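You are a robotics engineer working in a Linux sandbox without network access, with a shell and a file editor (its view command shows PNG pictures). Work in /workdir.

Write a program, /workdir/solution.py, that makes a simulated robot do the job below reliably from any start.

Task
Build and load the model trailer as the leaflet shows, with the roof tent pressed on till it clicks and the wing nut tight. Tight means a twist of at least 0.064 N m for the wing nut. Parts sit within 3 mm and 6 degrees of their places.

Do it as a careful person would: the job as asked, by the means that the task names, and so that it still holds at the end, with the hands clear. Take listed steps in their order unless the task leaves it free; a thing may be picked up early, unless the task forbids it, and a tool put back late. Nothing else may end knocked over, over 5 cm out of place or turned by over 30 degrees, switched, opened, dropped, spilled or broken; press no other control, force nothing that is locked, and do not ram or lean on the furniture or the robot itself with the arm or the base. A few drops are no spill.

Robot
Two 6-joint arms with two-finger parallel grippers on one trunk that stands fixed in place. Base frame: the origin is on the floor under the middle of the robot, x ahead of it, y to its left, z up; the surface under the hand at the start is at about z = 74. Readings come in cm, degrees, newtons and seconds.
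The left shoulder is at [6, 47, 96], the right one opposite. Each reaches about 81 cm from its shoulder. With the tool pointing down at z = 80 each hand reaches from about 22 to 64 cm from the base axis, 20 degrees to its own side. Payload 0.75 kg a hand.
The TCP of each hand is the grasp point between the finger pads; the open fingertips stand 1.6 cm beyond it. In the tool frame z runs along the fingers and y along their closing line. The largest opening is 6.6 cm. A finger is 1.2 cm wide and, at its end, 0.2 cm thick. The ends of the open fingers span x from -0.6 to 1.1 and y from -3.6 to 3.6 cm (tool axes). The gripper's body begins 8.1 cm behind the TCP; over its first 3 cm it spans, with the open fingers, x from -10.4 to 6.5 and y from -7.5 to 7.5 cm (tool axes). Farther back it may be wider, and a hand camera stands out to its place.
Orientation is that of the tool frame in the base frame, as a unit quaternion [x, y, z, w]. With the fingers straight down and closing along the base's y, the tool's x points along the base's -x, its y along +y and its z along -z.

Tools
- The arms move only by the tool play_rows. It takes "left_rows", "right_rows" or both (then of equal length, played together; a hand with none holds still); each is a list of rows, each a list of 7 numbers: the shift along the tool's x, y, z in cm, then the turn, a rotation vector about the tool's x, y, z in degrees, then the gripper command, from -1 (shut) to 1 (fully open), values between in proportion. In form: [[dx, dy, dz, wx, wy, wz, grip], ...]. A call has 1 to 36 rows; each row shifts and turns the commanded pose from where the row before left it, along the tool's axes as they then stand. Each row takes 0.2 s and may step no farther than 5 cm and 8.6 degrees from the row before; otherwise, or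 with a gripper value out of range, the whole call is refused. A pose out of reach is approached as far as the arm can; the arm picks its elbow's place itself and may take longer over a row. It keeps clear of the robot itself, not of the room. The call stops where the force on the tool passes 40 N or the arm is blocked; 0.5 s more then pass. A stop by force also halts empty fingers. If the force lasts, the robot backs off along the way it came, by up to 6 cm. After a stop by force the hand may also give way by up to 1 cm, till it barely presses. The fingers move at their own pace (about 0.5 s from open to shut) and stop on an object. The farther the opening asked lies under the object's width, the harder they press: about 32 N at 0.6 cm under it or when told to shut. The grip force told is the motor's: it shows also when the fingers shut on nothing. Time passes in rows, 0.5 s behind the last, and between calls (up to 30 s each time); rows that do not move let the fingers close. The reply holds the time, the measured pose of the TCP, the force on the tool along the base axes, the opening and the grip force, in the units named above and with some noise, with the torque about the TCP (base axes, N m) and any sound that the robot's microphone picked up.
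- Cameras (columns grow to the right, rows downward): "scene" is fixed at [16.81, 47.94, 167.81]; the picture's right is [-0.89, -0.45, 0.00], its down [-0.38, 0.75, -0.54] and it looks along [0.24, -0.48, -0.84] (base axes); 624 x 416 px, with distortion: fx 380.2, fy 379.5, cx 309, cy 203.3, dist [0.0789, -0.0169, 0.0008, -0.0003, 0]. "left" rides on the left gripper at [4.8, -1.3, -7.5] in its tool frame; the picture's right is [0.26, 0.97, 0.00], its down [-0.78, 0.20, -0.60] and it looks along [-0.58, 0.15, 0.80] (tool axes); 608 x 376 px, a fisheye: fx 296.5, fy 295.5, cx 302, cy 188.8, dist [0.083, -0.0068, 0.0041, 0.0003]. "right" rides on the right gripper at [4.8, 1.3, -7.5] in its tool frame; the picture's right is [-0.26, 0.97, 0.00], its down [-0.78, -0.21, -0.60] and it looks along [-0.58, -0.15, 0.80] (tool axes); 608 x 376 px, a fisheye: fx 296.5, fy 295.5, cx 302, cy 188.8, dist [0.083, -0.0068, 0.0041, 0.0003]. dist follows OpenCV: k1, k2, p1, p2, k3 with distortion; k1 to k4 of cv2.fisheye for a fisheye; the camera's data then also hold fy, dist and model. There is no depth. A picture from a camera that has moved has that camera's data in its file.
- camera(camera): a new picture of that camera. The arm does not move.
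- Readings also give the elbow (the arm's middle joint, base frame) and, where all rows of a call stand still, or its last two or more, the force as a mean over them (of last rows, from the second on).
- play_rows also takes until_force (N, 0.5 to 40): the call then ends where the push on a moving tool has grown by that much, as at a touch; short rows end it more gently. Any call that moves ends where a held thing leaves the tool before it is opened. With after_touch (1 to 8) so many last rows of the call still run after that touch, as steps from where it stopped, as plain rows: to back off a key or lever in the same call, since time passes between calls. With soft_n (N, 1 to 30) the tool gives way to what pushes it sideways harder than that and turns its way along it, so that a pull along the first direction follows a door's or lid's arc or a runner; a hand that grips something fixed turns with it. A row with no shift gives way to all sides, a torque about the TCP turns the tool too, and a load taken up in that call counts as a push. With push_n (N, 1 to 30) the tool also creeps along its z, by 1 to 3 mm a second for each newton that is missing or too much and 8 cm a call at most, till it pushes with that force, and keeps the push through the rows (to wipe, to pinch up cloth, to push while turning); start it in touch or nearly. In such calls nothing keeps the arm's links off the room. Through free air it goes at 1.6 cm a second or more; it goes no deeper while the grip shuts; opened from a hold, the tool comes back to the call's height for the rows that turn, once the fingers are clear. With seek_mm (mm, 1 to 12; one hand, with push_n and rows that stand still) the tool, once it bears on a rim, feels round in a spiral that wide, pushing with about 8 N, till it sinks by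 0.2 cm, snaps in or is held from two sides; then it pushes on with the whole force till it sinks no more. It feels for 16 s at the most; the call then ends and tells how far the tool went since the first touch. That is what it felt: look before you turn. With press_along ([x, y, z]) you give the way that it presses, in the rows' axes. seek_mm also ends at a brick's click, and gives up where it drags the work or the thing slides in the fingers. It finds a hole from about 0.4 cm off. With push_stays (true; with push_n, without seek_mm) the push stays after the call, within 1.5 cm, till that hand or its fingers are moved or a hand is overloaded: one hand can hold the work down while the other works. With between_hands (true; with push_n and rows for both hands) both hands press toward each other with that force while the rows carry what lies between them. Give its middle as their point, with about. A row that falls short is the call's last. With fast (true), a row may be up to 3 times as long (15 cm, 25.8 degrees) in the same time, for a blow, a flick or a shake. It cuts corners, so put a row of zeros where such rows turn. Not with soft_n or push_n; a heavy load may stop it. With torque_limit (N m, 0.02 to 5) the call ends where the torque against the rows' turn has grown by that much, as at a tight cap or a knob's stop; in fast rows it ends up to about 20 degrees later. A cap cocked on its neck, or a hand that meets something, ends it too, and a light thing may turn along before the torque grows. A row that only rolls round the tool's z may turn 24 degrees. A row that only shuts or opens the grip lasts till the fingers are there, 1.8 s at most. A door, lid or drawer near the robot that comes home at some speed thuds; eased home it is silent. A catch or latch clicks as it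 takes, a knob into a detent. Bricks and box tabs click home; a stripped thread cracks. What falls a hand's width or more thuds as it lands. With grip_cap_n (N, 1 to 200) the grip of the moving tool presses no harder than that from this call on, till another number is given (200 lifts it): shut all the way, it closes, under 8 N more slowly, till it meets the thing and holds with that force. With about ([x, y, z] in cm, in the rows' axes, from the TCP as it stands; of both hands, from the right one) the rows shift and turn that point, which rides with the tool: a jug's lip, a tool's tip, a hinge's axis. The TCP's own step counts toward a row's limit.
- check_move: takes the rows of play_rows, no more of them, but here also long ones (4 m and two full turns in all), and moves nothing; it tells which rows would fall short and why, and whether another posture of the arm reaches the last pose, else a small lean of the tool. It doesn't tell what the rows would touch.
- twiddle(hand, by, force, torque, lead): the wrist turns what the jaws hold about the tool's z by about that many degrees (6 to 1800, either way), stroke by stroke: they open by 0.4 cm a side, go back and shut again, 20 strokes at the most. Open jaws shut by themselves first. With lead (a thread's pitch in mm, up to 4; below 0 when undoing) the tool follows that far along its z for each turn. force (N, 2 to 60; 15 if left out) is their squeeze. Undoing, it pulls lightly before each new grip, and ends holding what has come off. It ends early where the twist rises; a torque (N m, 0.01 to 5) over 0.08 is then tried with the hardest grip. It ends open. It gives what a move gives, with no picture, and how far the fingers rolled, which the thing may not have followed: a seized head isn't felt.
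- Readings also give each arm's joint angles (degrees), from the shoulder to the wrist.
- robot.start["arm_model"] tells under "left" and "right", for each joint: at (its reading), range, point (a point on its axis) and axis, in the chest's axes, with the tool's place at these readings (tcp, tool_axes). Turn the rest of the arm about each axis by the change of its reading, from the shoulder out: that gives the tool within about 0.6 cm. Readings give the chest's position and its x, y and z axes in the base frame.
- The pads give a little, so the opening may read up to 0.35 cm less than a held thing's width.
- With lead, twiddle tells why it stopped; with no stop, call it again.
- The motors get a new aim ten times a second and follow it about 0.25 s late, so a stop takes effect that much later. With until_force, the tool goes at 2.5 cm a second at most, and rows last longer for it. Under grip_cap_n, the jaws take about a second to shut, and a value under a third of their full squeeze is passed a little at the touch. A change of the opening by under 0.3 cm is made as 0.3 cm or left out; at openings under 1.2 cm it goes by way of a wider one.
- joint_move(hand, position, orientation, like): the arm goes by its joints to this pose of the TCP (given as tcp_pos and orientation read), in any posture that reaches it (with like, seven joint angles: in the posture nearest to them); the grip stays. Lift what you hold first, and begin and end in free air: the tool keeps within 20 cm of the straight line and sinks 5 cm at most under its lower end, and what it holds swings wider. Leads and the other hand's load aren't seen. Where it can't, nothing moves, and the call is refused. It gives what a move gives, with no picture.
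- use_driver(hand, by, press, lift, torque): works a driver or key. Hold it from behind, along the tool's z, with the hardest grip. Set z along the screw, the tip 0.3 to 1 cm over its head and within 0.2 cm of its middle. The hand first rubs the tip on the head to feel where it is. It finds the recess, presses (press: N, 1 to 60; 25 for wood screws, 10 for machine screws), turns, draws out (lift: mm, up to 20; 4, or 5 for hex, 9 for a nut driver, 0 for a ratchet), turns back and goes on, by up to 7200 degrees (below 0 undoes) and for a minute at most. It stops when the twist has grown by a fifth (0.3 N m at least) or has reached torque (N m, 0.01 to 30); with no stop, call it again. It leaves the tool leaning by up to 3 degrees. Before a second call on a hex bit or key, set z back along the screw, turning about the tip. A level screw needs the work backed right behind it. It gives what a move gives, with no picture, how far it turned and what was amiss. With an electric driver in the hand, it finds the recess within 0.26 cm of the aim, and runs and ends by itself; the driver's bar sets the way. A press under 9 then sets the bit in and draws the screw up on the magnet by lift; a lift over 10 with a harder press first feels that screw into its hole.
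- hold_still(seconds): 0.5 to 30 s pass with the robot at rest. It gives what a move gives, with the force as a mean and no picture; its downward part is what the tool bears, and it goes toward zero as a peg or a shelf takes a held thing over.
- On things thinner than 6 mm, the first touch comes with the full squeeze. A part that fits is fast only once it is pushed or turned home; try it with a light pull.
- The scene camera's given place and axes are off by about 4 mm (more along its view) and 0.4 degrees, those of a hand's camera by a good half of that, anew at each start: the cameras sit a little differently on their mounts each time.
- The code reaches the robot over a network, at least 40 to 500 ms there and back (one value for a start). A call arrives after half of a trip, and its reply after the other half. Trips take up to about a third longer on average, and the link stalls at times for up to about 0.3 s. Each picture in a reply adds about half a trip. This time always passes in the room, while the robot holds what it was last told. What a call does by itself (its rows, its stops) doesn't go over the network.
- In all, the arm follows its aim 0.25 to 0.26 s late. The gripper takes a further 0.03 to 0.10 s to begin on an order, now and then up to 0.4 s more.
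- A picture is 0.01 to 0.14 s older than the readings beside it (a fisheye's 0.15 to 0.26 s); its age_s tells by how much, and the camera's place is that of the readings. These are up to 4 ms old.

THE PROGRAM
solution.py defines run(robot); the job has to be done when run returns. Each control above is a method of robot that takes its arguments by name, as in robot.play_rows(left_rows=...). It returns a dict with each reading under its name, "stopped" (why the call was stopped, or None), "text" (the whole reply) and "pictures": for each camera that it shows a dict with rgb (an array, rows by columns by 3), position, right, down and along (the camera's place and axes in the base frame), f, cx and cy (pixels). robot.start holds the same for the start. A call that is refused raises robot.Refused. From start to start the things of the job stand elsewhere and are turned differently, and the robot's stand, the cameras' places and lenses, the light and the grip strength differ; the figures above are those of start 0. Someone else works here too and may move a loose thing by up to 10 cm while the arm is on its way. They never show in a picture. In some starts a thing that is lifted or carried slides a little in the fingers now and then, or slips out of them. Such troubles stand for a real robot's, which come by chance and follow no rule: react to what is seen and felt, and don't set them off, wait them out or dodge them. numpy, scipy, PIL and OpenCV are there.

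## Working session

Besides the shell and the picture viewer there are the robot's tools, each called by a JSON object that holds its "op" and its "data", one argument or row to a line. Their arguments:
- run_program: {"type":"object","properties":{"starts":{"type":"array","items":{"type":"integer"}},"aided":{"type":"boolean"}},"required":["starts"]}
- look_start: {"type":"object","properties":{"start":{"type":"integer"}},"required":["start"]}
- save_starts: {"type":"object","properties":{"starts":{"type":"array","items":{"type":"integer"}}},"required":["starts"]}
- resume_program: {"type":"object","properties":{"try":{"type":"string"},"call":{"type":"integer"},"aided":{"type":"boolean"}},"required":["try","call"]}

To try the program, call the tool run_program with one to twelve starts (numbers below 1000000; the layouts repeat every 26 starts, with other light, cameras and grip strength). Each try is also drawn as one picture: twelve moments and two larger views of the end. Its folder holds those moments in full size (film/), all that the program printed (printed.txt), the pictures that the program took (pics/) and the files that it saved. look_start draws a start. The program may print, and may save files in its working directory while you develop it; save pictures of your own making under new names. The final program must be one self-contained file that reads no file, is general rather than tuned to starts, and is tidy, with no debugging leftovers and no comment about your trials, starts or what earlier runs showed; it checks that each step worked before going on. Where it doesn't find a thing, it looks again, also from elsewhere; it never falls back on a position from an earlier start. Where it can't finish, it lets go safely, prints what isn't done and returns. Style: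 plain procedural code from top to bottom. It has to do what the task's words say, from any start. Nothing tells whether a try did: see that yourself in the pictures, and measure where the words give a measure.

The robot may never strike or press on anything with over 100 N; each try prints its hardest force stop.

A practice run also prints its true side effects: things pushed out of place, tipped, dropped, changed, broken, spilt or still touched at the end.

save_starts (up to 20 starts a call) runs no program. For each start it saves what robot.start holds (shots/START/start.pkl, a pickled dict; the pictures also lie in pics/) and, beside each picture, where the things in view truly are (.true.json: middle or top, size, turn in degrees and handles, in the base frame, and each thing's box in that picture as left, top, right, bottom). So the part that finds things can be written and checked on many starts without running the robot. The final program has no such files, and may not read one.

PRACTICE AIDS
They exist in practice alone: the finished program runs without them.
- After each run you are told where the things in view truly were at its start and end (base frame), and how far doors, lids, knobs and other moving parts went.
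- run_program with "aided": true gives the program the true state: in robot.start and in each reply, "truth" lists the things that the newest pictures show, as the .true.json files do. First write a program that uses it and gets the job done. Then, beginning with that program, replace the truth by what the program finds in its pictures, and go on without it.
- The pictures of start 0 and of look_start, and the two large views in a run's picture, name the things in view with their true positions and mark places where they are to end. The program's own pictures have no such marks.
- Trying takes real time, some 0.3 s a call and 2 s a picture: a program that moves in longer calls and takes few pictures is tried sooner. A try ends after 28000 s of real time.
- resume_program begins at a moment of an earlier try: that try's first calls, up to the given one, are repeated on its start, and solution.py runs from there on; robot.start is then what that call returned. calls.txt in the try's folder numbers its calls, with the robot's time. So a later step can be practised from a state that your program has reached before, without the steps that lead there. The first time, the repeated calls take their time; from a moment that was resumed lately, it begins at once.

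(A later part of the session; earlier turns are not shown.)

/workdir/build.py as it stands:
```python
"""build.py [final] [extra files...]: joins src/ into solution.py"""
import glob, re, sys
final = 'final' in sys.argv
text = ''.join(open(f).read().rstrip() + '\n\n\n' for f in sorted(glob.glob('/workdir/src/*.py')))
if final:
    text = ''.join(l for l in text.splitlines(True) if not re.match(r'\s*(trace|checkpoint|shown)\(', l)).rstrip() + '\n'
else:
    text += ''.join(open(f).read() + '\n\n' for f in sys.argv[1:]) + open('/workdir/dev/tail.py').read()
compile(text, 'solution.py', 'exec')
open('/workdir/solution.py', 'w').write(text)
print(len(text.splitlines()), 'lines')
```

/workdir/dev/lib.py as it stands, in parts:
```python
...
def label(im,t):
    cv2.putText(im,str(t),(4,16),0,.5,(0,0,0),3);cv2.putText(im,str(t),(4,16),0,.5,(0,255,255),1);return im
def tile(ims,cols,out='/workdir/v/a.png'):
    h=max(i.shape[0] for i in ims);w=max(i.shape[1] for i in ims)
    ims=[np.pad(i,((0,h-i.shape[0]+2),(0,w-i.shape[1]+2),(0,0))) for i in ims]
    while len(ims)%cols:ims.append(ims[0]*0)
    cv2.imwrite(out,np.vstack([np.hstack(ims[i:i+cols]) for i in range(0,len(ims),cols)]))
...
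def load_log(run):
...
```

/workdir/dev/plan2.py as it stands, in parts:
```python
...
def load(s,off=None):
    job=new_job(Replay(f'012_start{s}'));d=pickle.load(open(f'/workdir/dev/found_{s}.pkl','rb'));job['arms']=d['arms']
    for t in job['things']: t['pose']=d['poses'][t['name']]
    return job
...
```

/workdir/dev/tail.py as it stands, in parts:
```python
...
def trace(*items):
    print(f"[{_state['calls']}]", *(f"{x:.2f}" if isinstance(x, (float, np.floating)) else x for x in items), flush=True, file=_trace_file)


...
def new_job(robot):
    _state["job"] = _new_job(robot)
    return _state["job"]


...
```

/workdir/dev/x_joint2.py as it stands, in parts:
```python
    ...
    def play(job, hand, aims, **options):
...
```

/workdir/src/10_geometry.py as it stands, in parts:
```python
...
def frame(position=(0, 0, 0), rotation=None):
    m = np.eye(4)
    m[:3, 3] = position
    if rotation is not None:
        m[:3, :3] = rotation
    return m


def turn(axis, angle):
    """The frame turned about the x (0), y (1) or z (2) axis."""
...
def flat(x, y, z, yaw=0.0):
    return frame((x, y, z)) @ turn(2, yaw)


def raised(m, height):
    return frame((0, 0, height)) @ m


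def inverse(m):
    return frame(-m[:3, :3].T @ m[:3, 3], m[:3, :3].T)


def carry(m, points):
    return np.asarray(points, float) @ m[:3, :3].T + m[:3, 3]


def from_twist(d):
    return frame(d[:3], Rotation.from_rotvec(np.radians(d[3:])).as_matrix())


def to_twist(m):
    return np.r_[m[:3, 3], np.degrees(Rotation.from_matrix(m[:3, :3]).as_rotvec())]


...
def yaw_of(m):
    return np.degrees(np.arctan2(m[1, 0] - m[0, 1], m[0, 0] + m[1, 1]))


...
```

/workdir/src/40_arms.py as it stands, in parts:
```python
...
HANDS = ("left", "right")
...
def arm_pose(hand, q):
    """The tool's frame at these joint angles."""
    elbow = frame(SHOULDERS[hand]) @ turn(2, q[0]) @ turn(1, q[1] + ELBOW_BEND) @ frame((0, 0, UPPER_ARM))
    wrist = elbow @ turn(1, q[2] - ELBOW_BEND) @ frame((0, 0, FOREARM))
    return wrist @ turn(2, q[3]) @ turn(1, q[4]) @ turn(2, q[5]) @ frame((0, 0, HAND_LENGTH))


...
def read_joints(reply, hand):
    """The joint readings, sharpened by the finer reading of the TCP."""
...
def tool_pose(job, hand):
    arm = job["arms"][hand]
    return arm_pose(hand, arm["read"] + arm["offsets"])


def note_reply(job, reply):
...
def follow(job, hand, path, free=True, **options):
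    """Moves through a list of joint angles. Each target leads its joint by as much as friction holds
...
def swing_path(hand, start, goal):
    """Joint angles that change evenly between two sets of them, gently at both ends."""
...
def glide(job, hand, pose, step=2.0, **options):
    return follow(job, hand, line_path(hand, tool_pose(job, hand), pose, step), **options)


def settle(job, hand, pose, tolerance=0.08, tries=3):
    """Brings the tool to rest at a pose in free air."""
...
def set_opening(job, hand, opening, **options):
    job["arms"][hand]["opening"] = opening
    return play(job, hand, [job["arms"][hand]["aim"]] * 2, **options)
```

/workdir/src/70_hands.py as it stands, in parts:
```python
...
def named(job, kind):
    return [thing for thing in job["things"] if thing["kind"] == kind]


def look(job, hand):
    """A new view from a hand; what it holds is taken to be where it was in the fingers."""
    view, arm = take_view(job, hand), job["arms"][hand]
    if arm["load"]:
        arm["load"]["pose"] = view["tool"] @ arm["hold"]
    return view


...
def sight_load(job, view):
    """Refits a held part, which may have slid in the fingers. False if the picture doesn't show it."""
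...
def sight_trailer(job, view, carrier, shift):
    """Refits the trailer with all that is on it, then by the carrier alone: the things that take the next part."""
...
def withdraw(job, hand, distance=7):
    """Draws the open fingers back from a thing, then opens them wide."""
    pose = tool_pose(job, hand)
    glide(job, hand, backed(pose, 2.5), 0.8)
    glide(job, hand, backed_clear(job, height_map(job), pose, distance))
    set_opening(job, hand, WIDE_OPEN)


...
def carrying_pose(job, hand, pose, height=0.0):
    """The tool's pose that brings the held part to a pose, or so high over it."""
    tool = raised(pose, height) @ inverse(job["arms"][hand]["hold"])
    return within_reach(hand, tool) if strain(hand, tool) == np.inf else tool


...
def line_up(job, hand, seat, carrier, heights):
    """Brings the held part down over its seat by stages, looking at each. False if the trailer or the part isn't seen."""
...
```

View /workdir/runs/013_start7/film.png

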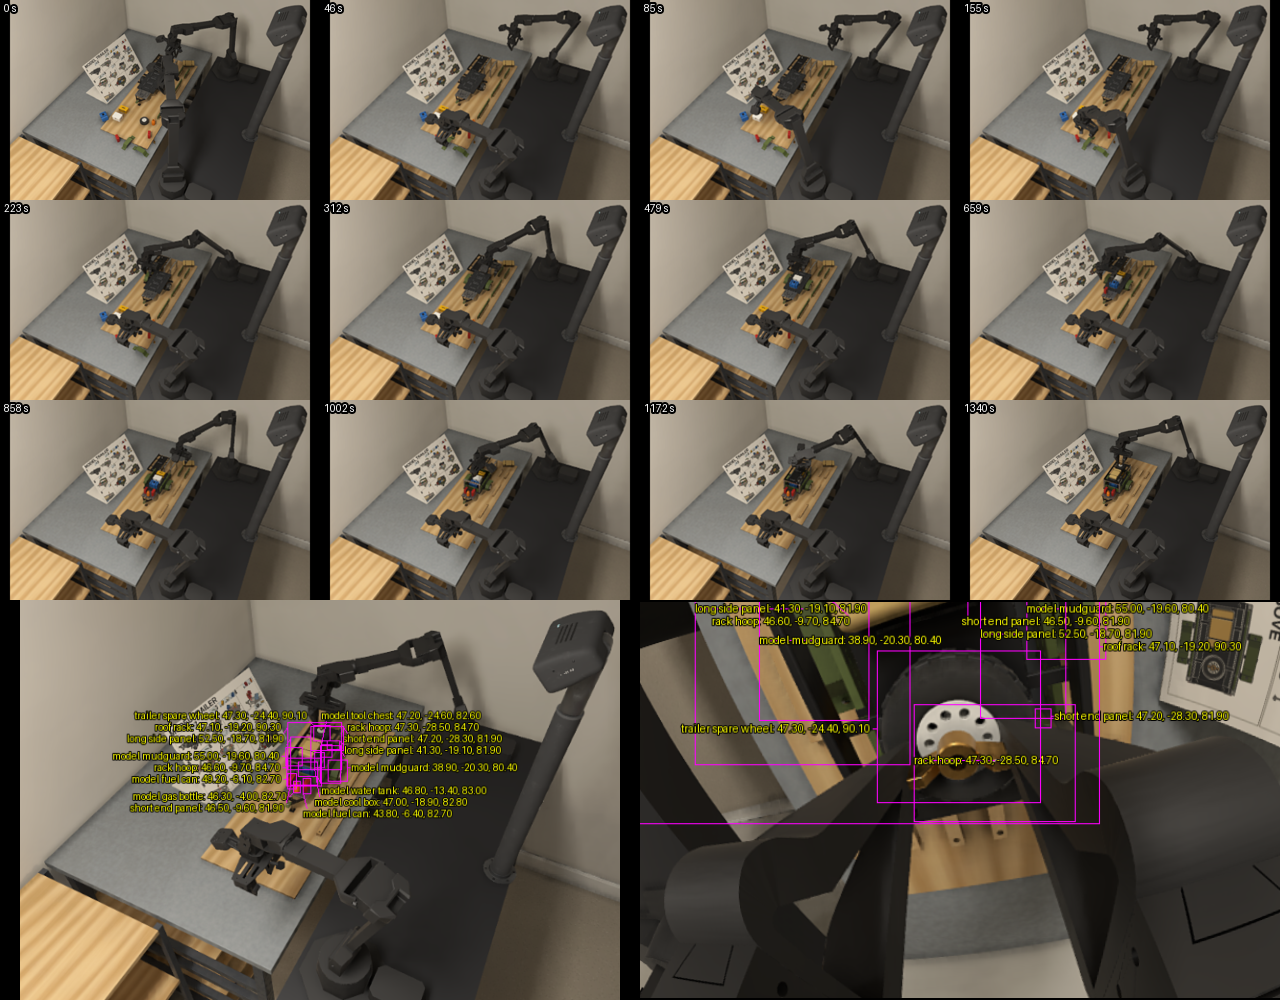

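```bash
cd /workdir; cat >> dev/tail.py <<'E'


def resumed(robot, run, call):
    """the job as it stood after this call of an earlier try"""
    import glob
    d = "/workdir/runs/" + run
    log = []
    with open(d + "/log.pkl", "rb") as f:
        while True:
            try: log.append(_pickle.load(f))
            except EOFError: break
    n = max(k for k in (int(p.split("_")[-1][:-4]) for p in glob.glob(d + "/ck_*.pkl")) if k <= call)
    kept = _pickle.load(open(f"{d}/ck_{n}.pkl", "rb"))
    global measure_mount
    measure_mount, start = lambda *a: None, robot.start
    robot.start = {**log[0][2]}
    job = new_job(robot)
    robot.start = start
    poses = kept.pop("poses")
    job.update(kept)
    for t in job["things"]:
        t["pose"], t["seat"] = poses[t["name"]]
    for a in job["arms"].values():
        a["load"] = a["load"] and next(t for t in job["things"] if t["name"] == a["load"])
    for name, k, reply in log[1:call + 1]:
        if name != "camera":
            job["reply"] = reply
    for name, k, reply in log[n + 1:call + 1]:
        if name != "camera":
            for h in HANDS:
                for row in k.get(h + "_rows", []):
                    job["arms"][h]["aim"] = job["arms"][h]["aim"] @ from_twist(np.array(row[:6]))
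                    job["arms"][h]["opening"] = 3.3 * (row[6] + 1)
            note_reply(job, reply)
    if call > n:
        with open(d + "/fits.pkl", "rb") as f:
            while True:
                try: fit = _pickle.load(f)
                except EOFError: break
                if n < fit["call"] <= call:
                    for t in job["things"]:
                        t["pose"], t["seat"] = fit["things"][t["name"]]
                        if fit["label"] == "load " + t["name"]:
                            job["arms"][fit["by"]].update(load=t, hold=inverse(fit["tool"]) @ fit["pose"], held=fit["width"], parked=False)
                    job["arms"][fit["by"]]["parked"] = False
    return job
E
cat > dev/x_nut.py <<'E'
def run(robot):
    job = resumed(robot, "013_start7", 750)
    job["arms"]["left"].update(load=None, parked=True)
    hand, arm, trailer = "right", job["arms"]["right"], job["trailer"]
    nut = named(job, "nut")[0]
    def say(label):
        r = job["reply"]
        trace(label, "J6", arm["read"][5], "pos", carry(inverse(trailer["pose"] @ flat(0, -5.22, 9.85)), tool_pose(job, hand)[:3, 3]), "aim dz", arm["aim"][2, 3] - arm_pose(hand, arm["read"])[2, 3], "F", r["right_wrist_force"], "T", r["right_torque"], "w", arm["width"], r["time"],
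              [l for l in r["text"].split("\n") if not l.startswith(("left", "right_", "chest", "time", "right joints"))])
    say("start")
    glide(job, hand, raised(tool_pose(job, hand), 0.5))
    q = arm["read"] + arm["offsets"]
    follow(job, hand, swing_path(hand, q, np.r_[q[:5], -150]))
    say("rolled")
    pose = tool_pose(job, hand) @ arm["hold"]
    seat = flat(0, -5.22, 9.85, yaw_of(inverse(trailer["pose"]) @ pose))
    line_up(job, hand, seat, "rack", [1.8, 1.4])
    aim = trailer["pose"] @ seat
    for _ in range(6):
        settle(job, hand, carrying_pose(job, hand, aim, 1.2), 0.05)
        e = to_twist(inverse(aim) @ tool_pose(job, hand) @ arm["hold"])
        trace("ready", e)
        if np.hypot(*e[:2]) < 0.07: break
    trace("hold", to_twist(arm["hold"]))
    glide(job, hand, carrying_pose(job, hand, aim, 0.45), 0.3, free=False)
    say("on stud")
    line_up(job, hand, seat, "rack", [0])
    for stroke in range(7):
        for k in range(5 if stroke == 0 else 3):
            rows = [arm["aim"] @ frame((0, 0, 0.1 * 20 * (j + 1) / 360)) @ turn(2, 20 * (j + 1)) for j in range(3)]
            play(job, hand, rows)
            say(f"stroke {stroke} {k}")
        view = look(job, hand)
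        sight_load(job, view), sight_trailer(job, view, "rack", 0.1)
        trace("nut", to_twist(inverse(trailer["pose"] @ seat) @ nut["pose"]))
        set_opening(job, hand, 4.2)
        say("open")
        play(job, hand, [arm["aim"] @ turn(2, -180 * (j + 1) / 4) for j in range(4)])
        say("back")
        look(job, hand)
        set_opening(job, hand, 0)
        say("shut")
    set_opening(job, hand, 4.2)
E
python3 build.py dev/x_nut.py
```

```text
2043 lines
```

{"op": "resume_program", "data": {
  "try": "013_start7",
  "call": 750
}}

```text
start 7: the program ran to its end; ended at 1474 s after 73 calls; force stops 0; side effects: none; picture: runs/017_start7/film.png
truly, at the start (base frame, cm): model water tank middle [65.2, 21.0, 76.5], turned 52.0 degrees; model cool box middle [57.0, 17.7, 76.6], turned -90.0 degrees; model tool chest middle [57.0, 10.4, 76.4], turned -90.0 degrees; model gas bottle middle [34.5, 11.7, 77.1], turned -11.0 degrees; model fuel can middle [32.6, 20.9, 77.1], turned 114.0 degrees; model mudguard middle [41.7, 30.4, 75.6], turned 81.0 degrees; long side panel middle [33.5, -0.8, 77.0], turned -90.0 degrees; short end panel middle [38.0, -39.3, 77.0], turned -90.0 degrees; rack hoop middle [47.8, -37.3, 79.8], turned -90.0 degrees; model fuel can middle [48.6, 31.1, 76.2], turned 146.0 degrees; model mudguard middle [32.5, 31.9, 75.1], turned -7.0 degrees; long side panel middle [33.5, -21.8, 77.0], turned -90.0 degrees; short end panel middle [33.0, -39.3, 77.0], turned -90.0 degrees; rack hoop middle [43.0, -37.3, 79.8], turned -90.0 degrees; roof rack middle [56.5, -40.8, 77.6], turned -90.0 degrees; trailer spare wheel middle [40.5, 12.7, 76.1], turned -90.0 degrees
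truly, at the end (base frame, cm): model water tank middle [46.8, -13.5, 83.0], turned 91.0 degrees; model cool box middle [46.9, -19.0, 82.8], turned -89.0 degrees; model tool chest middle [47.1, -24.6, 82.6], turned 91.0 degrees; model gas bottle middle [46.5, -4.1, 82.7], turned -39.0 degrees; model fuel can middle [49.3, -6.3, 82.7], turned -89.0 degrees; model mudguard middle [54.9, -19.9, 80.4], turned -89.0 degrees; long side panel middle [41.2, -19.2, 81.9], turned -89.0 degrees; short end panel middle [46.6, -9.7, 81.9], turned 1.0 degrees; rack hoop middle [46.7, -9.7, 84.7], turned 1.0 degrees; model fuel can middle [43.9, -6.5, 82.7], turned -89.0 degrees; model mudguard middle [38.9, -20.3, 80.4], turned -89.0 degrees; long side panel middle [52.4, -18.9, 81.9], turned -89.0 degrees; short end panel middle [47.0, -28.4, 81.9], turned -179.0 degrees; rack hoop middle [47.1, -28.5, 84.7], turned 1.0 degrees; roof rack middle [46.9, -19.0, 90.2], turned -89.0 degrees; trailer spare wheel middle [47.0, -24.2, 90.1], turned 118.0 degrees
began 08:39:06
ended 08:48:38 calls 73 real 2446 in robot 567 cpu 8
```

```bash
cd /workdir/runs/017_start7; cut -c1-230 trace.txt; ls pics | tail -20
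```

```text
[0] start J6 116.30 pos [ 0.1  -0.13  3.07] aim dz 2.03 F [-1.4, -2.0, 0.7] T [0.14, -0.09, -0.01] w 2.89 1321.20 []
[3] rolled J6 -149.90 pos [-0.16 -0.17  3.2 ] aim dz 3.05 F [3.0, 2.0, -1.3] T [0.1, -0.08, -0.02] w 2.89 1332.40 []
[4]    load nut 1 0.66 48.80 [-0.01 -0.01  0.06  0.25  0.14 -0.06]
[4]    trailer 0.64 794.59 [ 0.14 -0.18 -0.09 -0.69 -0.4   0.01]
[4]     carrier 0.70 362.96 [-0.04  0.01  0.    0.15  0.17  0.04]
[4]   over 1.80 [0.14 1.41 1.41] [ 0.14  0.    1.41  1.19 -0.37  0.  ]
[7]    load nut 1 0.66 48.65 [-0.02 -0.01  0.04  0.28 -0.04 -0.01]
[7]    trailer 0.63 770.37 [ 0.03 -0.02  0.02 -0.19 -0.24  0.03]
[7]     carrier 0.72 366.34 [-0.05  0.02 -0.01  0.11  0.13  0.08]
[7]   over 1.40 [0.11 1.11 1.11] [ 0.   -0.11  1.11 -0.4   0.03  0.08]
[10] ready [ 0.01  0.13  1.27  0.29 -0.01  0.09]
[12] ready [-0.02  0.01  1.25  0.05  0.17 -0.  ]
[12] hold [   0.18   -0.03    1.86 -126.53 -126.22    0.32]
[13] on stud J6 -150.30 pos [-0.09  0.04  2.5 ] aim dz 1.77 F [0.9, 1.0, 8.8] T [-0.2, 0.18, 0.0] w 2.89 1344.80 []
[14]    load nut 1 0.80 58.48 [ 0.07  0.01 -0.11  0.61  0.89  0.13]
[14]    trailer 0.66 810.08 [ 0.07 -0.03 -0.01 -0.07 -0.06 -0.19]
[14]     carrier 0.74 371.71 [-0.03  0.01 -0.    0.09  0.1   0.01]
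[14]   over 0 [0.12 0.76 0.76] [-0.05  0.1   0.76  1.1   0.73  0.1 ]
[15] stroke 0 0 J6 -90.50 pos [-0.07  0.11  2.5 ] aim dz 1.78 F [6.2, 3.6, 9.6] T [-0.19, 0.25, 0.06] w 2.89 1348.20 []
[16] stroke 0 1 J6 -30.50 pos [-0.04  0.06  2.49] aim dz 1.77 F [0.7, 0.8, 4.0] T [0.07, -0.1, 0.05] w 2.89 1350.80 []
[17] stroke 0 2 J6 29.70 pos [ 0.02 -0.    2.46] aim dz 1.78 F [1.1, -0.1, 5.2] T [0.13, -0.11, 0.04] w 2.89 1353.30 []
[18] stroke 0 3 J6 89.60 pos [-0.03 -0.03  2.45] aim dz 1.77 F [0.0, -0.8, 5.4] T [0.11, -0.15, 0.02] w 2.89 1356.00 []
[19] stroke 0 4 J6 149.60 pos [-0.13  0.03  2.42] aim dz 1.79 F [-1.9, -1.4, 8.9] T [0.0, 0.04, 0.05] w 2.89 1358.50 []
[20]    load nut 1 0.65 47.48 [-0.02  0.01 -0.03 -0.65 -0.37  0.53]
[20]    trailer 0.64 510.90 [-0.04  0.17  0.03  0.28 -0.2  -0.12]
[20]     carrier 0.80 301.88 [-0.02  0.02  0.02  0.02  0.25 -0.2 ]
[20] nut [-0.09  0.05  0.67 -0.09  0.91 60.02]
[21] open J6 149.60 pos [-0.14 -0.18  2.44] aim dz 1.75 F [-6.2, -3.1, -2.0] T [0.12, -0.13, 0.0] w 4.19 1361.40 []
[22] back J6 -29.40 pos [-0.14 -0.17  1.98] aim dz 2.20 F [-2.0, -1.9, -0.2] T [0.14, -0.14, -0.01] w 4.19 1367.00 []
[24] shut J6 -29.60 pos [-0.14 -0.17  1.95] aim dz 2.23 F [1.5, 0.9, 3.0] T [-0.02, 0.17, 0.01] w 2.75 1369.20 []
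[25] stroke 1 0 J6 27.60 pos [-0.21  0.05  1.97] aim dz 2.20 F [-2.4, -3.0, 2.3] T [0.69, 0.06, 0.3] w 2.73 1371.80 []
[26] stroke 1 1 J6 85.80 pos [-0.18  0.26  2.1 ] aim dz 2.06 F [4.9, 3.4, 7.2] T [0.66, 0.1, 0.62] w 2.73 1374.30 []
[27] stroke 1 2 J6 145.30 pos [-0.07  0.24  2.17] aim dz 1.97 F [1.9, 1.2, 3.6] T [0.44, -0.26, 0.72] w 2.73 1376.90 []
[28]    load nut 1 0.62 44.70 [-0.35  0.02 -0.45 -0.14 -2.45 -0.48]
[28]    trailer 0.54 388.04 [-0.13 -0.18  0.13 -1.02  0.12 -0.92]
[28]     carrier 0.80 265.96 [-0.    0.04  0.03  0.14  0.2  -0.27]
[28] nut [-0.09  0.04  0.66 -1.34  0.18 66.31]
[29] open J6 149.90 pos [-0.04  0.13  1.75] aim dz 2.15 F [2.5, 2.0, 3.1] T [0.05, -0.07, 0.09] w 4.24 1379.00 []
[30] back J6 -29.40 pos [ 0.01 -0.23  1.72] aim dz 2.17 F [2.1, 1.7, 3.7] T [-0.07, 0.15, -0.02] w 4.24 1384.50 []
[32] shut J6 -29.70 pos [ 0.12 -0.32  1.72] aim dz 2.17 F [2.3, 1.1, 2.6] T [-0.11, 0.02, -0.02] w 2.75 1386.30 []
[33] stroke 2 0 J6 28.50 pos [-0.16  0.05  1.68] aim dz 2.20 F [3.8, 2.3, 5.1] T [0.31, 0.43, 0.21] w 2.75 1388.80 []
[34] stroke 2 1 J6 86.90 pos [-0.19  0.3   1.91] aim dz 1.96 F [-2.1, -0.6, 2.7] T [0.65, 0.22, 0.49] w 2.73 1391.30 []
[35] stroke 2 2 J6 146.60 pos [0.1  0.33 1.99] aim dz 1.87 F [5.1, 2.5, 3.7] T [0.4, 0.0, 0.53] w 2.75 1393.80 []
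[36]    load nut 1 0.67 50.55 [-0.17 -0.04  0.01  1.65  2.74 -3.24]
[36]    trailer 0.56 408.50 [-0.06 -0.13  0.02 -0.24 -0.14 -0.1 ]
[36]     carrier 0.82 270.97 [-0.01  0.01  0.   -0.04  0.14 -0.07]
[36] nut [-0.13  0.04  0.63  0.5   3.47 68.55]
[37] open J6 149.30 pos [0.04 0.34 1.91] aim dz 1.90 F [-1.5, 0.1, 1.7] T [0.2, -0.09, 0.14] w 4.13 1395.80 []
[38] back J6 -29.40 pos [ 0.17 -0.25  1.67] aim dz 2.12 F [-1.6, -2.5, -1.1] T [0.03, -0.14, 0.0] w 4.16 1401.30 []
[40] shut J6 -29.60 pos [ 0.2  -0.26  1.67] aim dz 2.12 F [1.4, -0.1, 2.7] T [0.0, 0.14, -0.01] w 2.78 1403.10 []
[41] stroke 3 0 J6 27.80 pos [-0.01  0.    1.69] aim dz 2.09 F [3.3, 1.4, 4.5] T [0.34, 0.43, 0.35] w 2.75 1405.60 []
[42] stroke 3 1 J6 87.60 pos [0.08 0.15 1.82] aim dz 1.95 F [0.4, 1.2, 3.7] T [0.15, 0.22, 0.37] w 1.81 1408.10 []
[43] stroke 3 2 J6 149.70 pos [0.4  0.24 1.92] aim dz 1.84 F [4.4, 2.7, 4.6] T [0.09, -0.14, 0.06] w 0.30 1410.70 []
[44]    load nut 1 0.00 0.00 [ 0.  0.  0.  0.  0. -0.]
[44]    trailer 0.44 318.68 [-0.1  -0.33 -0.12  0.49 -0.61  0.81]
[44] nut [-0.    0.26  0.61  0.85  3.33 65.25]
[45] open J6 149.80 pos [0.36 0.29 1.95] aim dz 1.81 F [-2.1, -0.5, 0.0] T [0.1, -0.13, -0.02] w 4.19 1413.10 []
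[46] back J6 -29.10 pos [ 0.06 -0.17  1.71] aim dz 2.03 F [-0.1, -0.3, 1.2] T [0.01, 0.05, -0.01] w 4.19 1418.70 []
[48] shut J6 -29.40 pos [ 0.08 -0.18  1.69] aim dz 2.05 F [1.6, 0.0, 2.7] T [-0.02, 0.17, -0.09] w 1.19 1420.40 []
[49] stroke 4 0 J6 29.90 pos [ 0.03 -0.08  1.7 ] aim dz 2.03 F [-4.9, -3.2, 0.0] T [0.07, -0.09, 0.06] w 1.19 1423.00 []
[50] stroke 4 1 J6 90.00 pos [ 0.07 -0.09  1.69] aim dz 2.02 F [-1.6, -1.1, -0.4] T [0.19, -0.03, 0.05] w 1.19 1425.60 []
[51] stroke 4 2 J6 149.90 pos [ 0.15 -0.19  1.69] aim dz 2.01 F [2.7, 1.9, 1.7] T [-0.08, 0.17, 0.02] w 1.19 1428.10 []
[52]    load nut 1 0.72 25.49 [ 0.24 -0.04  0.17 -0.78 -0.14  0.23]
[52]    trailer 0.59 441.20 [ 0.15  0.04 -0.12  0.94 -0.89  0.63]
[52]     carrier 0.80 306.43 [ 0.03 -0.03  0.03 -0.11 -0.19 -0.05]
[52] nut [ 0.08  0.03  0.38 -1.49  2.35 63.88]
[53] open J6 150.00 pos [0.14 0.05 1.86] aim dz 2.00 F [2.0, 0.5, 1.3] T [-0.03, 0.21, 0.03] w 4.19 1430.60 []
[54] back J6 -29.30 pos [ 0.18 -0.14  1.87] aim dz 1.99 F [-3.2, -1.1, -0.6] T [0.03, -0.17, -0.01] w 4.19 1436.20 []
[56] shut J6 -29.30 pos [ 0.17 -0.1   1.86] aim dz 2.00 F [1.6, 0.3, 2.7] T [0.01, 0.13, -0.03] w 1.19 1437.90 []
[57] stroke 5 0 J6 29.90 pos [0.08 0.05 1.84] aim dz 2.00 F [-0.3, 0.1, 1.7] T [0.05, 0.11, 0.01] w 1.19 1440.50 []
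[58] stroke 5 1 J6 90.00 pos [0.04 0.13 1.84] aim dz 1.98 F [-0.6, -0.4, 1.2] T [0.08, 0.04, 0.07] w 1.19 1443.10 []
[59] stroke 5 2 J6 149.90 pos [0.16 0.   1.85] aim dz 1.96 F [1.8, 0.5, 2.3] T [0.13, 0.09, 0.01] w 1.19 1445.60 []
[60]    load nut 1 0.77 27.48 [-0.03  0.04 -0.04  0.05 -0.83 -0.04]
[60]    trailer 0.59 443.82 [-0.17 -0.16 -0.11  0.19  1.42 -0.28]
[60]     carrier 0.82 282.87 [ 0.03  0.03  0.03  0.06 -0.18 -0.08]
[60] nut [-0.09  0.01  0.54 -1.21  1.09 64.34]
[61] open J6 150.50 pos [-0.01  0.32  1.95] aim dz 1.98 F [3.6, 1.2, 3.2] T [-0.04, 0.08, 0.01] w 4.19 1447.60 []
[62] back J6 -28.90 pos [-0.01  0.27  1.98] aim dz 1.94 F [1.6, 1.0, 1.9] T [0.03, 0.02, -0.02] w 4.19 1453.10 []
[64] shut J6 -29.20 pos [0.04 0.25 1.98] aim dz 1.94 F [1.0, -0.3, 3.5] T [0.0, 0.1, -0.05] w 1.19 1455.00 []
[65] stroke 6 0 J6 30.20 pos [-0.03  0.2   1.93] aim dz 1.98 F [-0.5, -0.9, 1.2] T [0.07, -0.02, 0.02] w 1.19 1457.50 []
[66] stroke 6 1 J6 90.20 pos [0.02 0.22 1.91] aim dz 1.99 F [-1.4, -0.7, 0.3] T [-0.02, -0.08, 0.03] w 1.19 1460.00 []
[67] stroke 6 2 J6 150.10 pos [0.05 0.19 1.92] aim dz 1.96 F [1.9, 1.5, 2.2] T [0.01, 0.1, 0.0] w 1.19 1462.60 []
[68]    load nut 1 0.70 24.70 [ 0.1  -0.01  0.07 -0.39  0.83  0.12]
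[68]    trailer 0.57 429.19 [ 0.05  0.13 -0.01  0.19 -0.54  0.48]
[68]     carrier 0.80 283.97 [-0.01 -0.    0.   -0.15  0.11 -0.09]
[68] nut [-0.06  0.03  0.41 -0.74  1.33 63.65]
[69] open J6 150.40 pos [0.15 0.13 1.96] aim dz 1.92 F [5.1, 2.5, 0.6] T [-0.06, 0.15, -0.02] w 4.19 1465.30 []
[70] back J6 -29.00 pos [0.02 0.   1.97] aim dz 1.91 F [-5.2, -1.9, -0.3] T [0.1, -0.12, -0.01] w 4.19 1470.90 []
[72] shut J6 -29.10 pos [0.02 0.01 1.97] aim dz 1.91 F [-2.4, -2.0, 0.9] T [0.0, 0.04, -0.03] w 1.13 1472.60 []
845_right.json
845_right.png
848_right.json
848_right.png
853_right.json
853_right.png
856_right.json
856_right.png
861_right.json
861_right.png
864_right.json
864_right.png
870_right.json
870_right.png
873_right.json
873_right.png
878_right.json
878_right.png
881_right.json
881_right.png
```

```bash
cd /workdir/dev; cat > seq.py <<'E'
import sys,glob,cv2,numpy as np
from lib import label,tile
run=sys.argv[1];a,b=int(sys.argv[2]),int(sys.argv[3]);box=eval(sys.argv[4]) if len(sys.argv)>4 else (0,0,608,376);sc=float(sys.argv[5]) if len(sys.argv)>5 else 1;cols=int(sys.argv[6]) if len(sys.argv)>6 else 4
ims=[]
for f in sorted(glob.glob(f'/workdir/runs/{run}/pics/*.png'),key=lambda f:int(f.split('/')[-1].split('_')[0])):
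    n=int(f.split('/')[-1].split('_')[0])
    if a<=n<=b:
        im=(255*(cv2.imread(f)/255.)**.65).astype(np.uint8)[box[1]:box[3],box[0]:box[2]]
        ims.append(label(cv2.resize(im,None,fx=sc,fy=sc,interpolation=cv2.INTER_CUBIC),f.split('/')[-1][:-4]))
tile(ims,cols);print(len(ims))
E
ls ../runs/017_start7/pics/*.png | tail -18 | xargs -n1 basename | tr '\n' ' '; python3 seq.py 017_start7 800 870 "(220,60,420,250)" 1.7 4
```

```text
812_right.png 815_right.png 822_right.png 828_right.png 831_right.png 837_right.png 840_right.png 845_right.png 848_right.png 853_right.png 856_right.png 861_right.png 864_right.png 870_right.png 873_right.png 878_right.png 881_right.png 14
```

View /workdir/v/a.png

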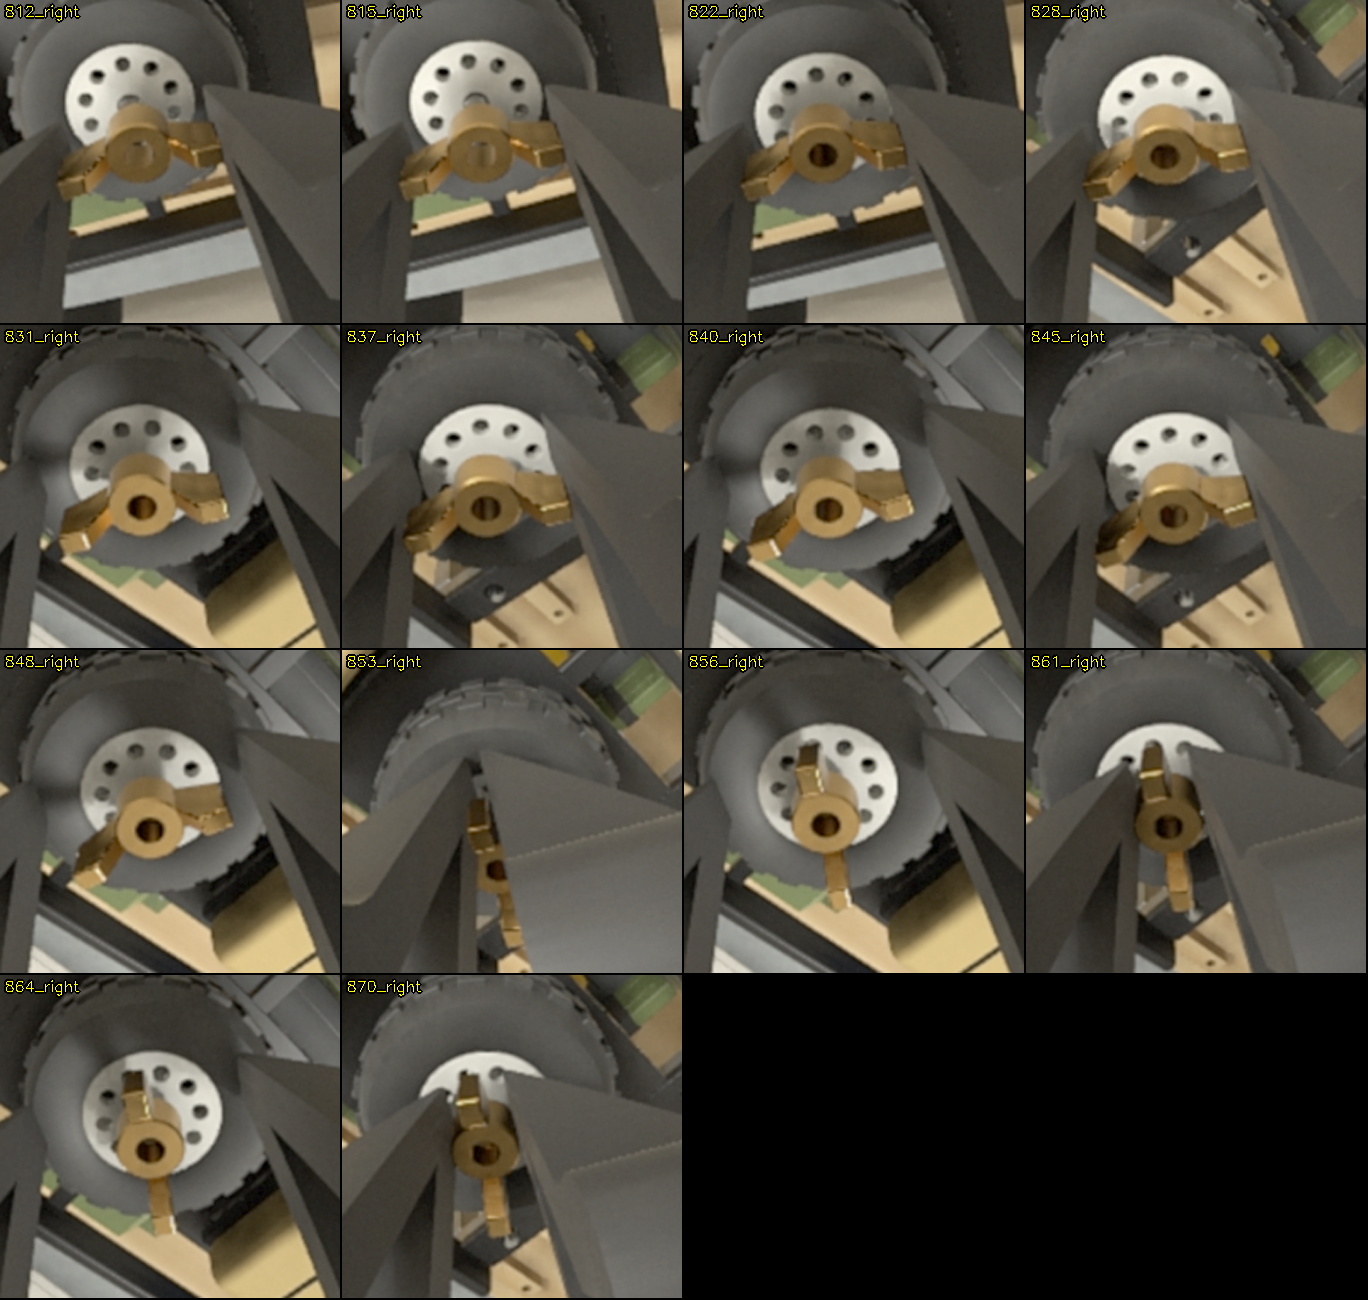

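```bash
cd /workdir/dev; cat > jn.py <<'E'
from lib import *
d,L=load_log('017_start7')
for i,(name,k,r) in enumerate(L):
    if name=='play_rows' and 12<=i<=52:
        print(i,read_joints(r,'right'),r['right_tcp_pos'],r['right_wrist_force'],r['right_torque'],r['right_gripper_width'],r['right_grip_force'])
E
python3 jn.py; python3 seq.py 017_start7 828 853 "(0,0,608,376)" 0.75 3
```

```text
12 [  29.51   25.43   77.12   -1.6    79.5  -150.3 ] [47.03, -24.41, 94.07] [8.5, 3.8, -0.9] [0.07, 0.06, 0.01] 2.89 32.3
13 [  29.53   25.75   77.79   -1.69   78.41 -150.3 ] [47.08, -24.39, 93.46] [0.9, 1.0, 8.8] [-0.2, 0.18, 0.0] 2.89 32.1
15 [ 29.57  25.77  77.79  -1.71  78.21 -90.5 ] [47.13, -24.34, 93.44] [6.2, 3.6, 9.6] [-0.19, 0.25, 0.06] 2.89 31.8
16 [ 29.55  25.73  77.87  -1.82  78.06 -30.5 ] [47.17, -24.38, 93.43] [0.7, 0.8, 4.0] [0.07, -0.1, 0.05] 2.89 31.2
17 [29.43 25.75 77.89 -1.79 77.97 29.7 ] [47.23, -24.44, 93.4] [1.1, -0.1, 5.2] [0.13, -0.11, 0.04] 2.89 33.0
18 [29.43 25.73 77.96 -1.79 78.05 89.6 ] [47.18, -24.47, 93.39] [0.0, -0.8, 5.4] [0.11, -0.15, 0.02] 2.89 31.8
19 [ 29.54  25.74  78.    -1.78  78.18 149.6 ] [47.08, -24.42, 93.36] [-1.9, -1.4, 8.9] [0.0, 0.04, 0.05] 2.89 32.5
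21 [ 29.5   25.74  77.93  -1.8   78.61 149.6 ] [46.99, -24.51, 93.4] [-6.2, -3.1, -2.0] [0.12, -0.13, 0.0] 4.19 0.0
22 [ 29.6   26.19  78.1   -2.    78.31 -29.4 ] [46.99, -24.5, 92.95] [-2.0, -1.9, -0.2] [0.14, -0.14, -0.01] 4.19 0.1
24 [ 29.6   26.2   78.15  -2.    78.24 -29.6 ] [46.99, -24.5, 92.92] [1.5, 0.9, 3.0] [-0.02, 0.17, 0.01] 2.75 31.7
25 [29.59 26.2  78.1  -1.3  78.2  27.6 ] [46.91, -24.28, 92.93] [-2.4, -3.0, 2.3] [0.69, 0.06, 0.3] 2.73 32.2
26 [29.83 26.1  78.   -1.39 78.   85.8 ] [46.93, -24.07, 93.06] [4.9, 3.4, 7.2] [0.66, 0.1, 0.62] 2.73 32.1
27 [ 29.88  26.    78.02  -1.71  77.72 145.3 ] [47.05, -24.09, 93.13] [1.9, 1.2, 3.6] [0.44, -0.26, 0.72] 2.73 31.5
29 [ 29.85  26.05  78.3   -1.62  77.78 149.9 ] [46.91, -24.16, 92.95] [2.5, 2.0, 3.1] [0.05, -0.07, 0.09] 4.24 0.1
30 [ 29.54  26.08  78.31  -1.88  78.11 -29.4 ] [46.97, -24.52, 92.93] [2.1, 1.7, 3.7] [-0.07, 0.15, -0.02] 4.24 0.0
32 [ 29.42  26.09  78.29  -1.99  77.99 -29.7 ] [47.08, -24.61, 92.93] [2.3, 1.1, 2.6] [-0.11, 0.02, -0.02] 2.75 31.6
33 [29.69 26.09 78.38 -1.3  78.09 28.5 ] [46.79, -24.25, 92.88] [3.8, 2.3, 5.1] [0.31, 0.43, 0.21] 2.75 31.6
34 [30.02 25.96 78.14 -1.39 78.15 86.9 ] [46.76, -24.0, 93.11] [-2.1, -0.6, 2.7] [0.65, 0.22, 0.49] 2.73 32.1
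35 [ 30.01  25.99  77.94  -1.7   77.64 146.6 ] [47.05, -23.96, 93.18] [5.1, 2.5, 3.7] [0.4, 0.0, 0.53] 2.75 32.8
37 [ 29.97  25.97  78.03  -1.51  77.94 149.3 ] [46.91, -24.01, 93.15] [-1.5, 0.1, 1.7] [0.2, -0.09, 0.14] 4.13 0.1
38 [ 29.38  26.1   78.27  -1.81  78.08 -29.4 ] [47.05, -24.6, 92.93] [-1.6, -2.5, -1.1] [0.03, -0.14, 0.0] 4.16 0.0
40 [ 29.39  26.09  78.29  -1.91  77.99 -29.6 ] [47.08, -24.61, 92.93] [1.4, -0.1, 2.7] [0.0, 0.14, -0.01] 2.78 31.9
41 [29.68 26.08 78.28 -1.61 78.19 27.8 ] [46.86, -24.35, 92.94] [3.3, 1.4, 4.5] [0.34, 0.43, 0.35] 2.75 32.5
42 [29.78 26.06 78.05 -1.61 78.08 87.6 ] [46.95, -24.2, 93.07] [0.4, 1.2, 3.7] [0.15, 0.22, 0.37] 1.81 32.0
43 [ 29.77  26.04  77.88  -1.81  77.37 149.7 ] [47.27, -24.1, 93.16] [4.4, 2.7, 4.6] [0.09, -0.14, 0.06] 0.3 32.5
45 [ 29.84  26.05  77.82  -1.78  77.49 149.8 ] [47.23, -24.05, 93.19] [-2.1, -0.5, 0.0] [0.1, -0.13, -0.02] 4.19 0.1
46 [ 29.57  26.07  78.25  -1.91  78.28 -29.1 ] [46.94, -24.52, 92.97] [-0.1, -0.3, 1.2] [0.01, 0.05, -0.01] 4.19 0.1
48 [ 29.59  26.08  78.28  -2.01  78.2  -29.4 ] [46.96, -24.53, 92.95] [1.6, 0.0, 2.7] [-0.02, 0.17, -0.09] 1.19 32.3
49 [29.6  26.07 78.28 -1.7  78.2  29.9 ] [46.9, -24.43, 92.95] [-4.9, -3.2, 0.0] [0.07, -0.09, 0.06] 1.19 32.6
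50 [29.61 26.12 78.21 -1.8  78.2  90.  ] [46.94, -24.44, 92.94] [-1.6, -1.1, -0.4] [0.19, -0.03, 0.05] 1.19 31.7
51 [ 29.44  26.11  78.23  -1.78  78.12 149.9 ] [47.02, -24.54, 92.94] [2.7, 1.9, 1.7] [-0.08, 0.17, 0.02] 1.19 31.9
7
```

```bash
cd /workdir; python3 - <<'E'
s=open('dev/x_nut.py').read()
i=s.index('    for stroke in range(7):')
s=s[:i]+'''    def rows(steps, **options):
        out = []
        for angle, opening in steps:
            arm["aim"], arm["opening"] = arm["aim"] @ turn(2, angle), opening
            out.append([0, 0, 0, 0, 0, float(angle), opening / 3.3 - 1])
        return note_reply(job, robot.play_rows(right_rows=out, **options))
    rows([(21.4, 0)] * 14)
    say("first")
    level = tool_pose(job, hand)[2, 3] - 0.1
    glide(job, hand, tool_pose(job, hand), free=False)
    centre = tool_pose(job, hand)[:2, 3]
    for stroke in range(24):
        rows([(0, 4.2)] + [(-22.5, 4.2)] * 8)
        here = tool_pose(job, hand)
        settle(job, hand, frame((*centre, level), here[:3, :3]), 0.12, 1)
        say(f"back {stroke}")
        if stroke % 3 == 0:
            view = look(job, hand)
            sight_load(job, view), sight_trailer(job, view, "rack", 0.1)
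            trace("nut", to_twist(inverse(trailer["pose"] @ seat) @ nut["pose"]))
        rows([(0, 0)])
        say("shut")
        done = rows([(22.5, 0)] * 8, torque_limit=0.1) if stroke < 9 else rows([(6, 0)] * 30, torque_limit=0.06)
        say(f"stroke {stroke}")
        if not done:
            break
    look(job, hand)
    for k in range(16):
        rows([(2 if k < 8 else 5, 0), (0, 0), (0, 0)])
        say(f"more {k}")
        if abs(job["reply"]["right_torque"][2]) > 0.6: break
    view = look(job, hand)
    sight_load(job, view), sight_trailer(job, view, "rack", 0.1)
    trace("nut", to_twist(inverse(trailer["pose"] @ seat) @ nut["pose"]))
    set_opening(job, hand, 4.2)
    withdraw(job, hand)
'''
s=s.replace('''"aim dz", arm["aim"][2, 3] - arm_pose(hand, arm["read"])[2, 3],''','''"z", r["right_tcp_pos"][2],''').replace('''"F", r["right_wrist_force"]''','''"Fz", r["right_wrist_force"][2]''')
open('dev/x_nut.py','w').write(s)
E
python3 build.py dev/x_nut.py
```

```text
2063 lines
```

{"op": "resume_program", "data": {
  "try": "013_start7",
  "call": 750
}}

```text
start 7: the program ran to its end; ended at 1480 s after 89 calls; force stops 0; side effects: none; picture: runs/018_start7/film.png
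truly, at the start (base frame, cm): model water tank middle [65.2, 21.0, 76.5], turned 52.0 degrees; model cool box middle [57.0, 17.7, 76.6], turned -90.0 degrees; model tool chest middle [57.0, 10.4, 76.4], turned -90.0 degrees; model gas bottle middle [34.5, 11.7, 77.1], turned -11.0 degrees; model fuel can middle [32.6, 20.9, 77.1], turned 114.0 degrees; model mudguard middle [41.7, 30.4, 75.6], turned 81.0 degrees; long side panel middle [33.5, -0.8, 77.0], turned -90.0 degrees; short end panel middle [38.0, -39.3, 77.0], turned -90.0 degrees; rack hoop middle [47.8, -37.3, 79.8], turned -90.0 degrees; model fuel can middle [48.6, 31.1, 76.2], turned 146.0 degrees; model mudguard middle [32.5, 31.9, 75.1], turned -7.0 degrees; long side panel middle [33.5, -21.8, 77.0], turned -90.0 degrees; short end panel middle [33.0, -39.3, 77.0], turned -90.0 degrees; rack hoop middle [43.0, -37.3, 79.8], turned -90.0 degrees; roof rack middle [56.5, -40.8, 77.6], turned -90.0 degrees; trailer spare wheel middle [40.5, 12.7, 76.1], turned -90.0 degrees
truly, at the end (base frame, cm): model water tank middle [46.8, -13.4, 83.0], turned 92.0 degrees; model cool box middle [47.0, -18.9, 82.8], turned -88.0 degrees; model tool chest middle [47.2, -24.6, 82.6], turned 92.0 degrees; model gas bottle middle [46.3, -4.0, 82.7], turned -39.0 degrees; model fuel can middle [49.2, -6.1, 82.7], turned -88.0 degrees; model mudguard middle [55.0, -19.7, 80.4], turned -88.0 degrees; long side panel middle [41.3, -19.2, 81.9], turned -88.0 degrees; short end panel middle [46.5, -9.6, 81.9], turned 1.0 degrees; rack hoop middle [46.6, -9.6, 84.7], turned 2.0 degrees; model fuel can middle [43.8, -6.4, 82.7], turned -88.0 degrees; model mudguard middle [38.9, -20.3, 80.4], turned -88.0 degrees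; long side panel middle [52.5, -18.8, 81.9], turned -88.0 degrees; short end panel middle [47.2, -28.3, 81.9], turned -178.0 degrees; rack hoop middle [47.3, -28.3, 84.7], turned 2.0 degrees; roof rack middle [47.0, -18.9, 90.2], turned -88.0 degrees; trailer spare wheel middle [47.1, -24.1, 90.1], turned 138.0 degrees
began 08:53:19
ended 09:00:31 calls 89 real 434 in robot 427 cpu 6
```

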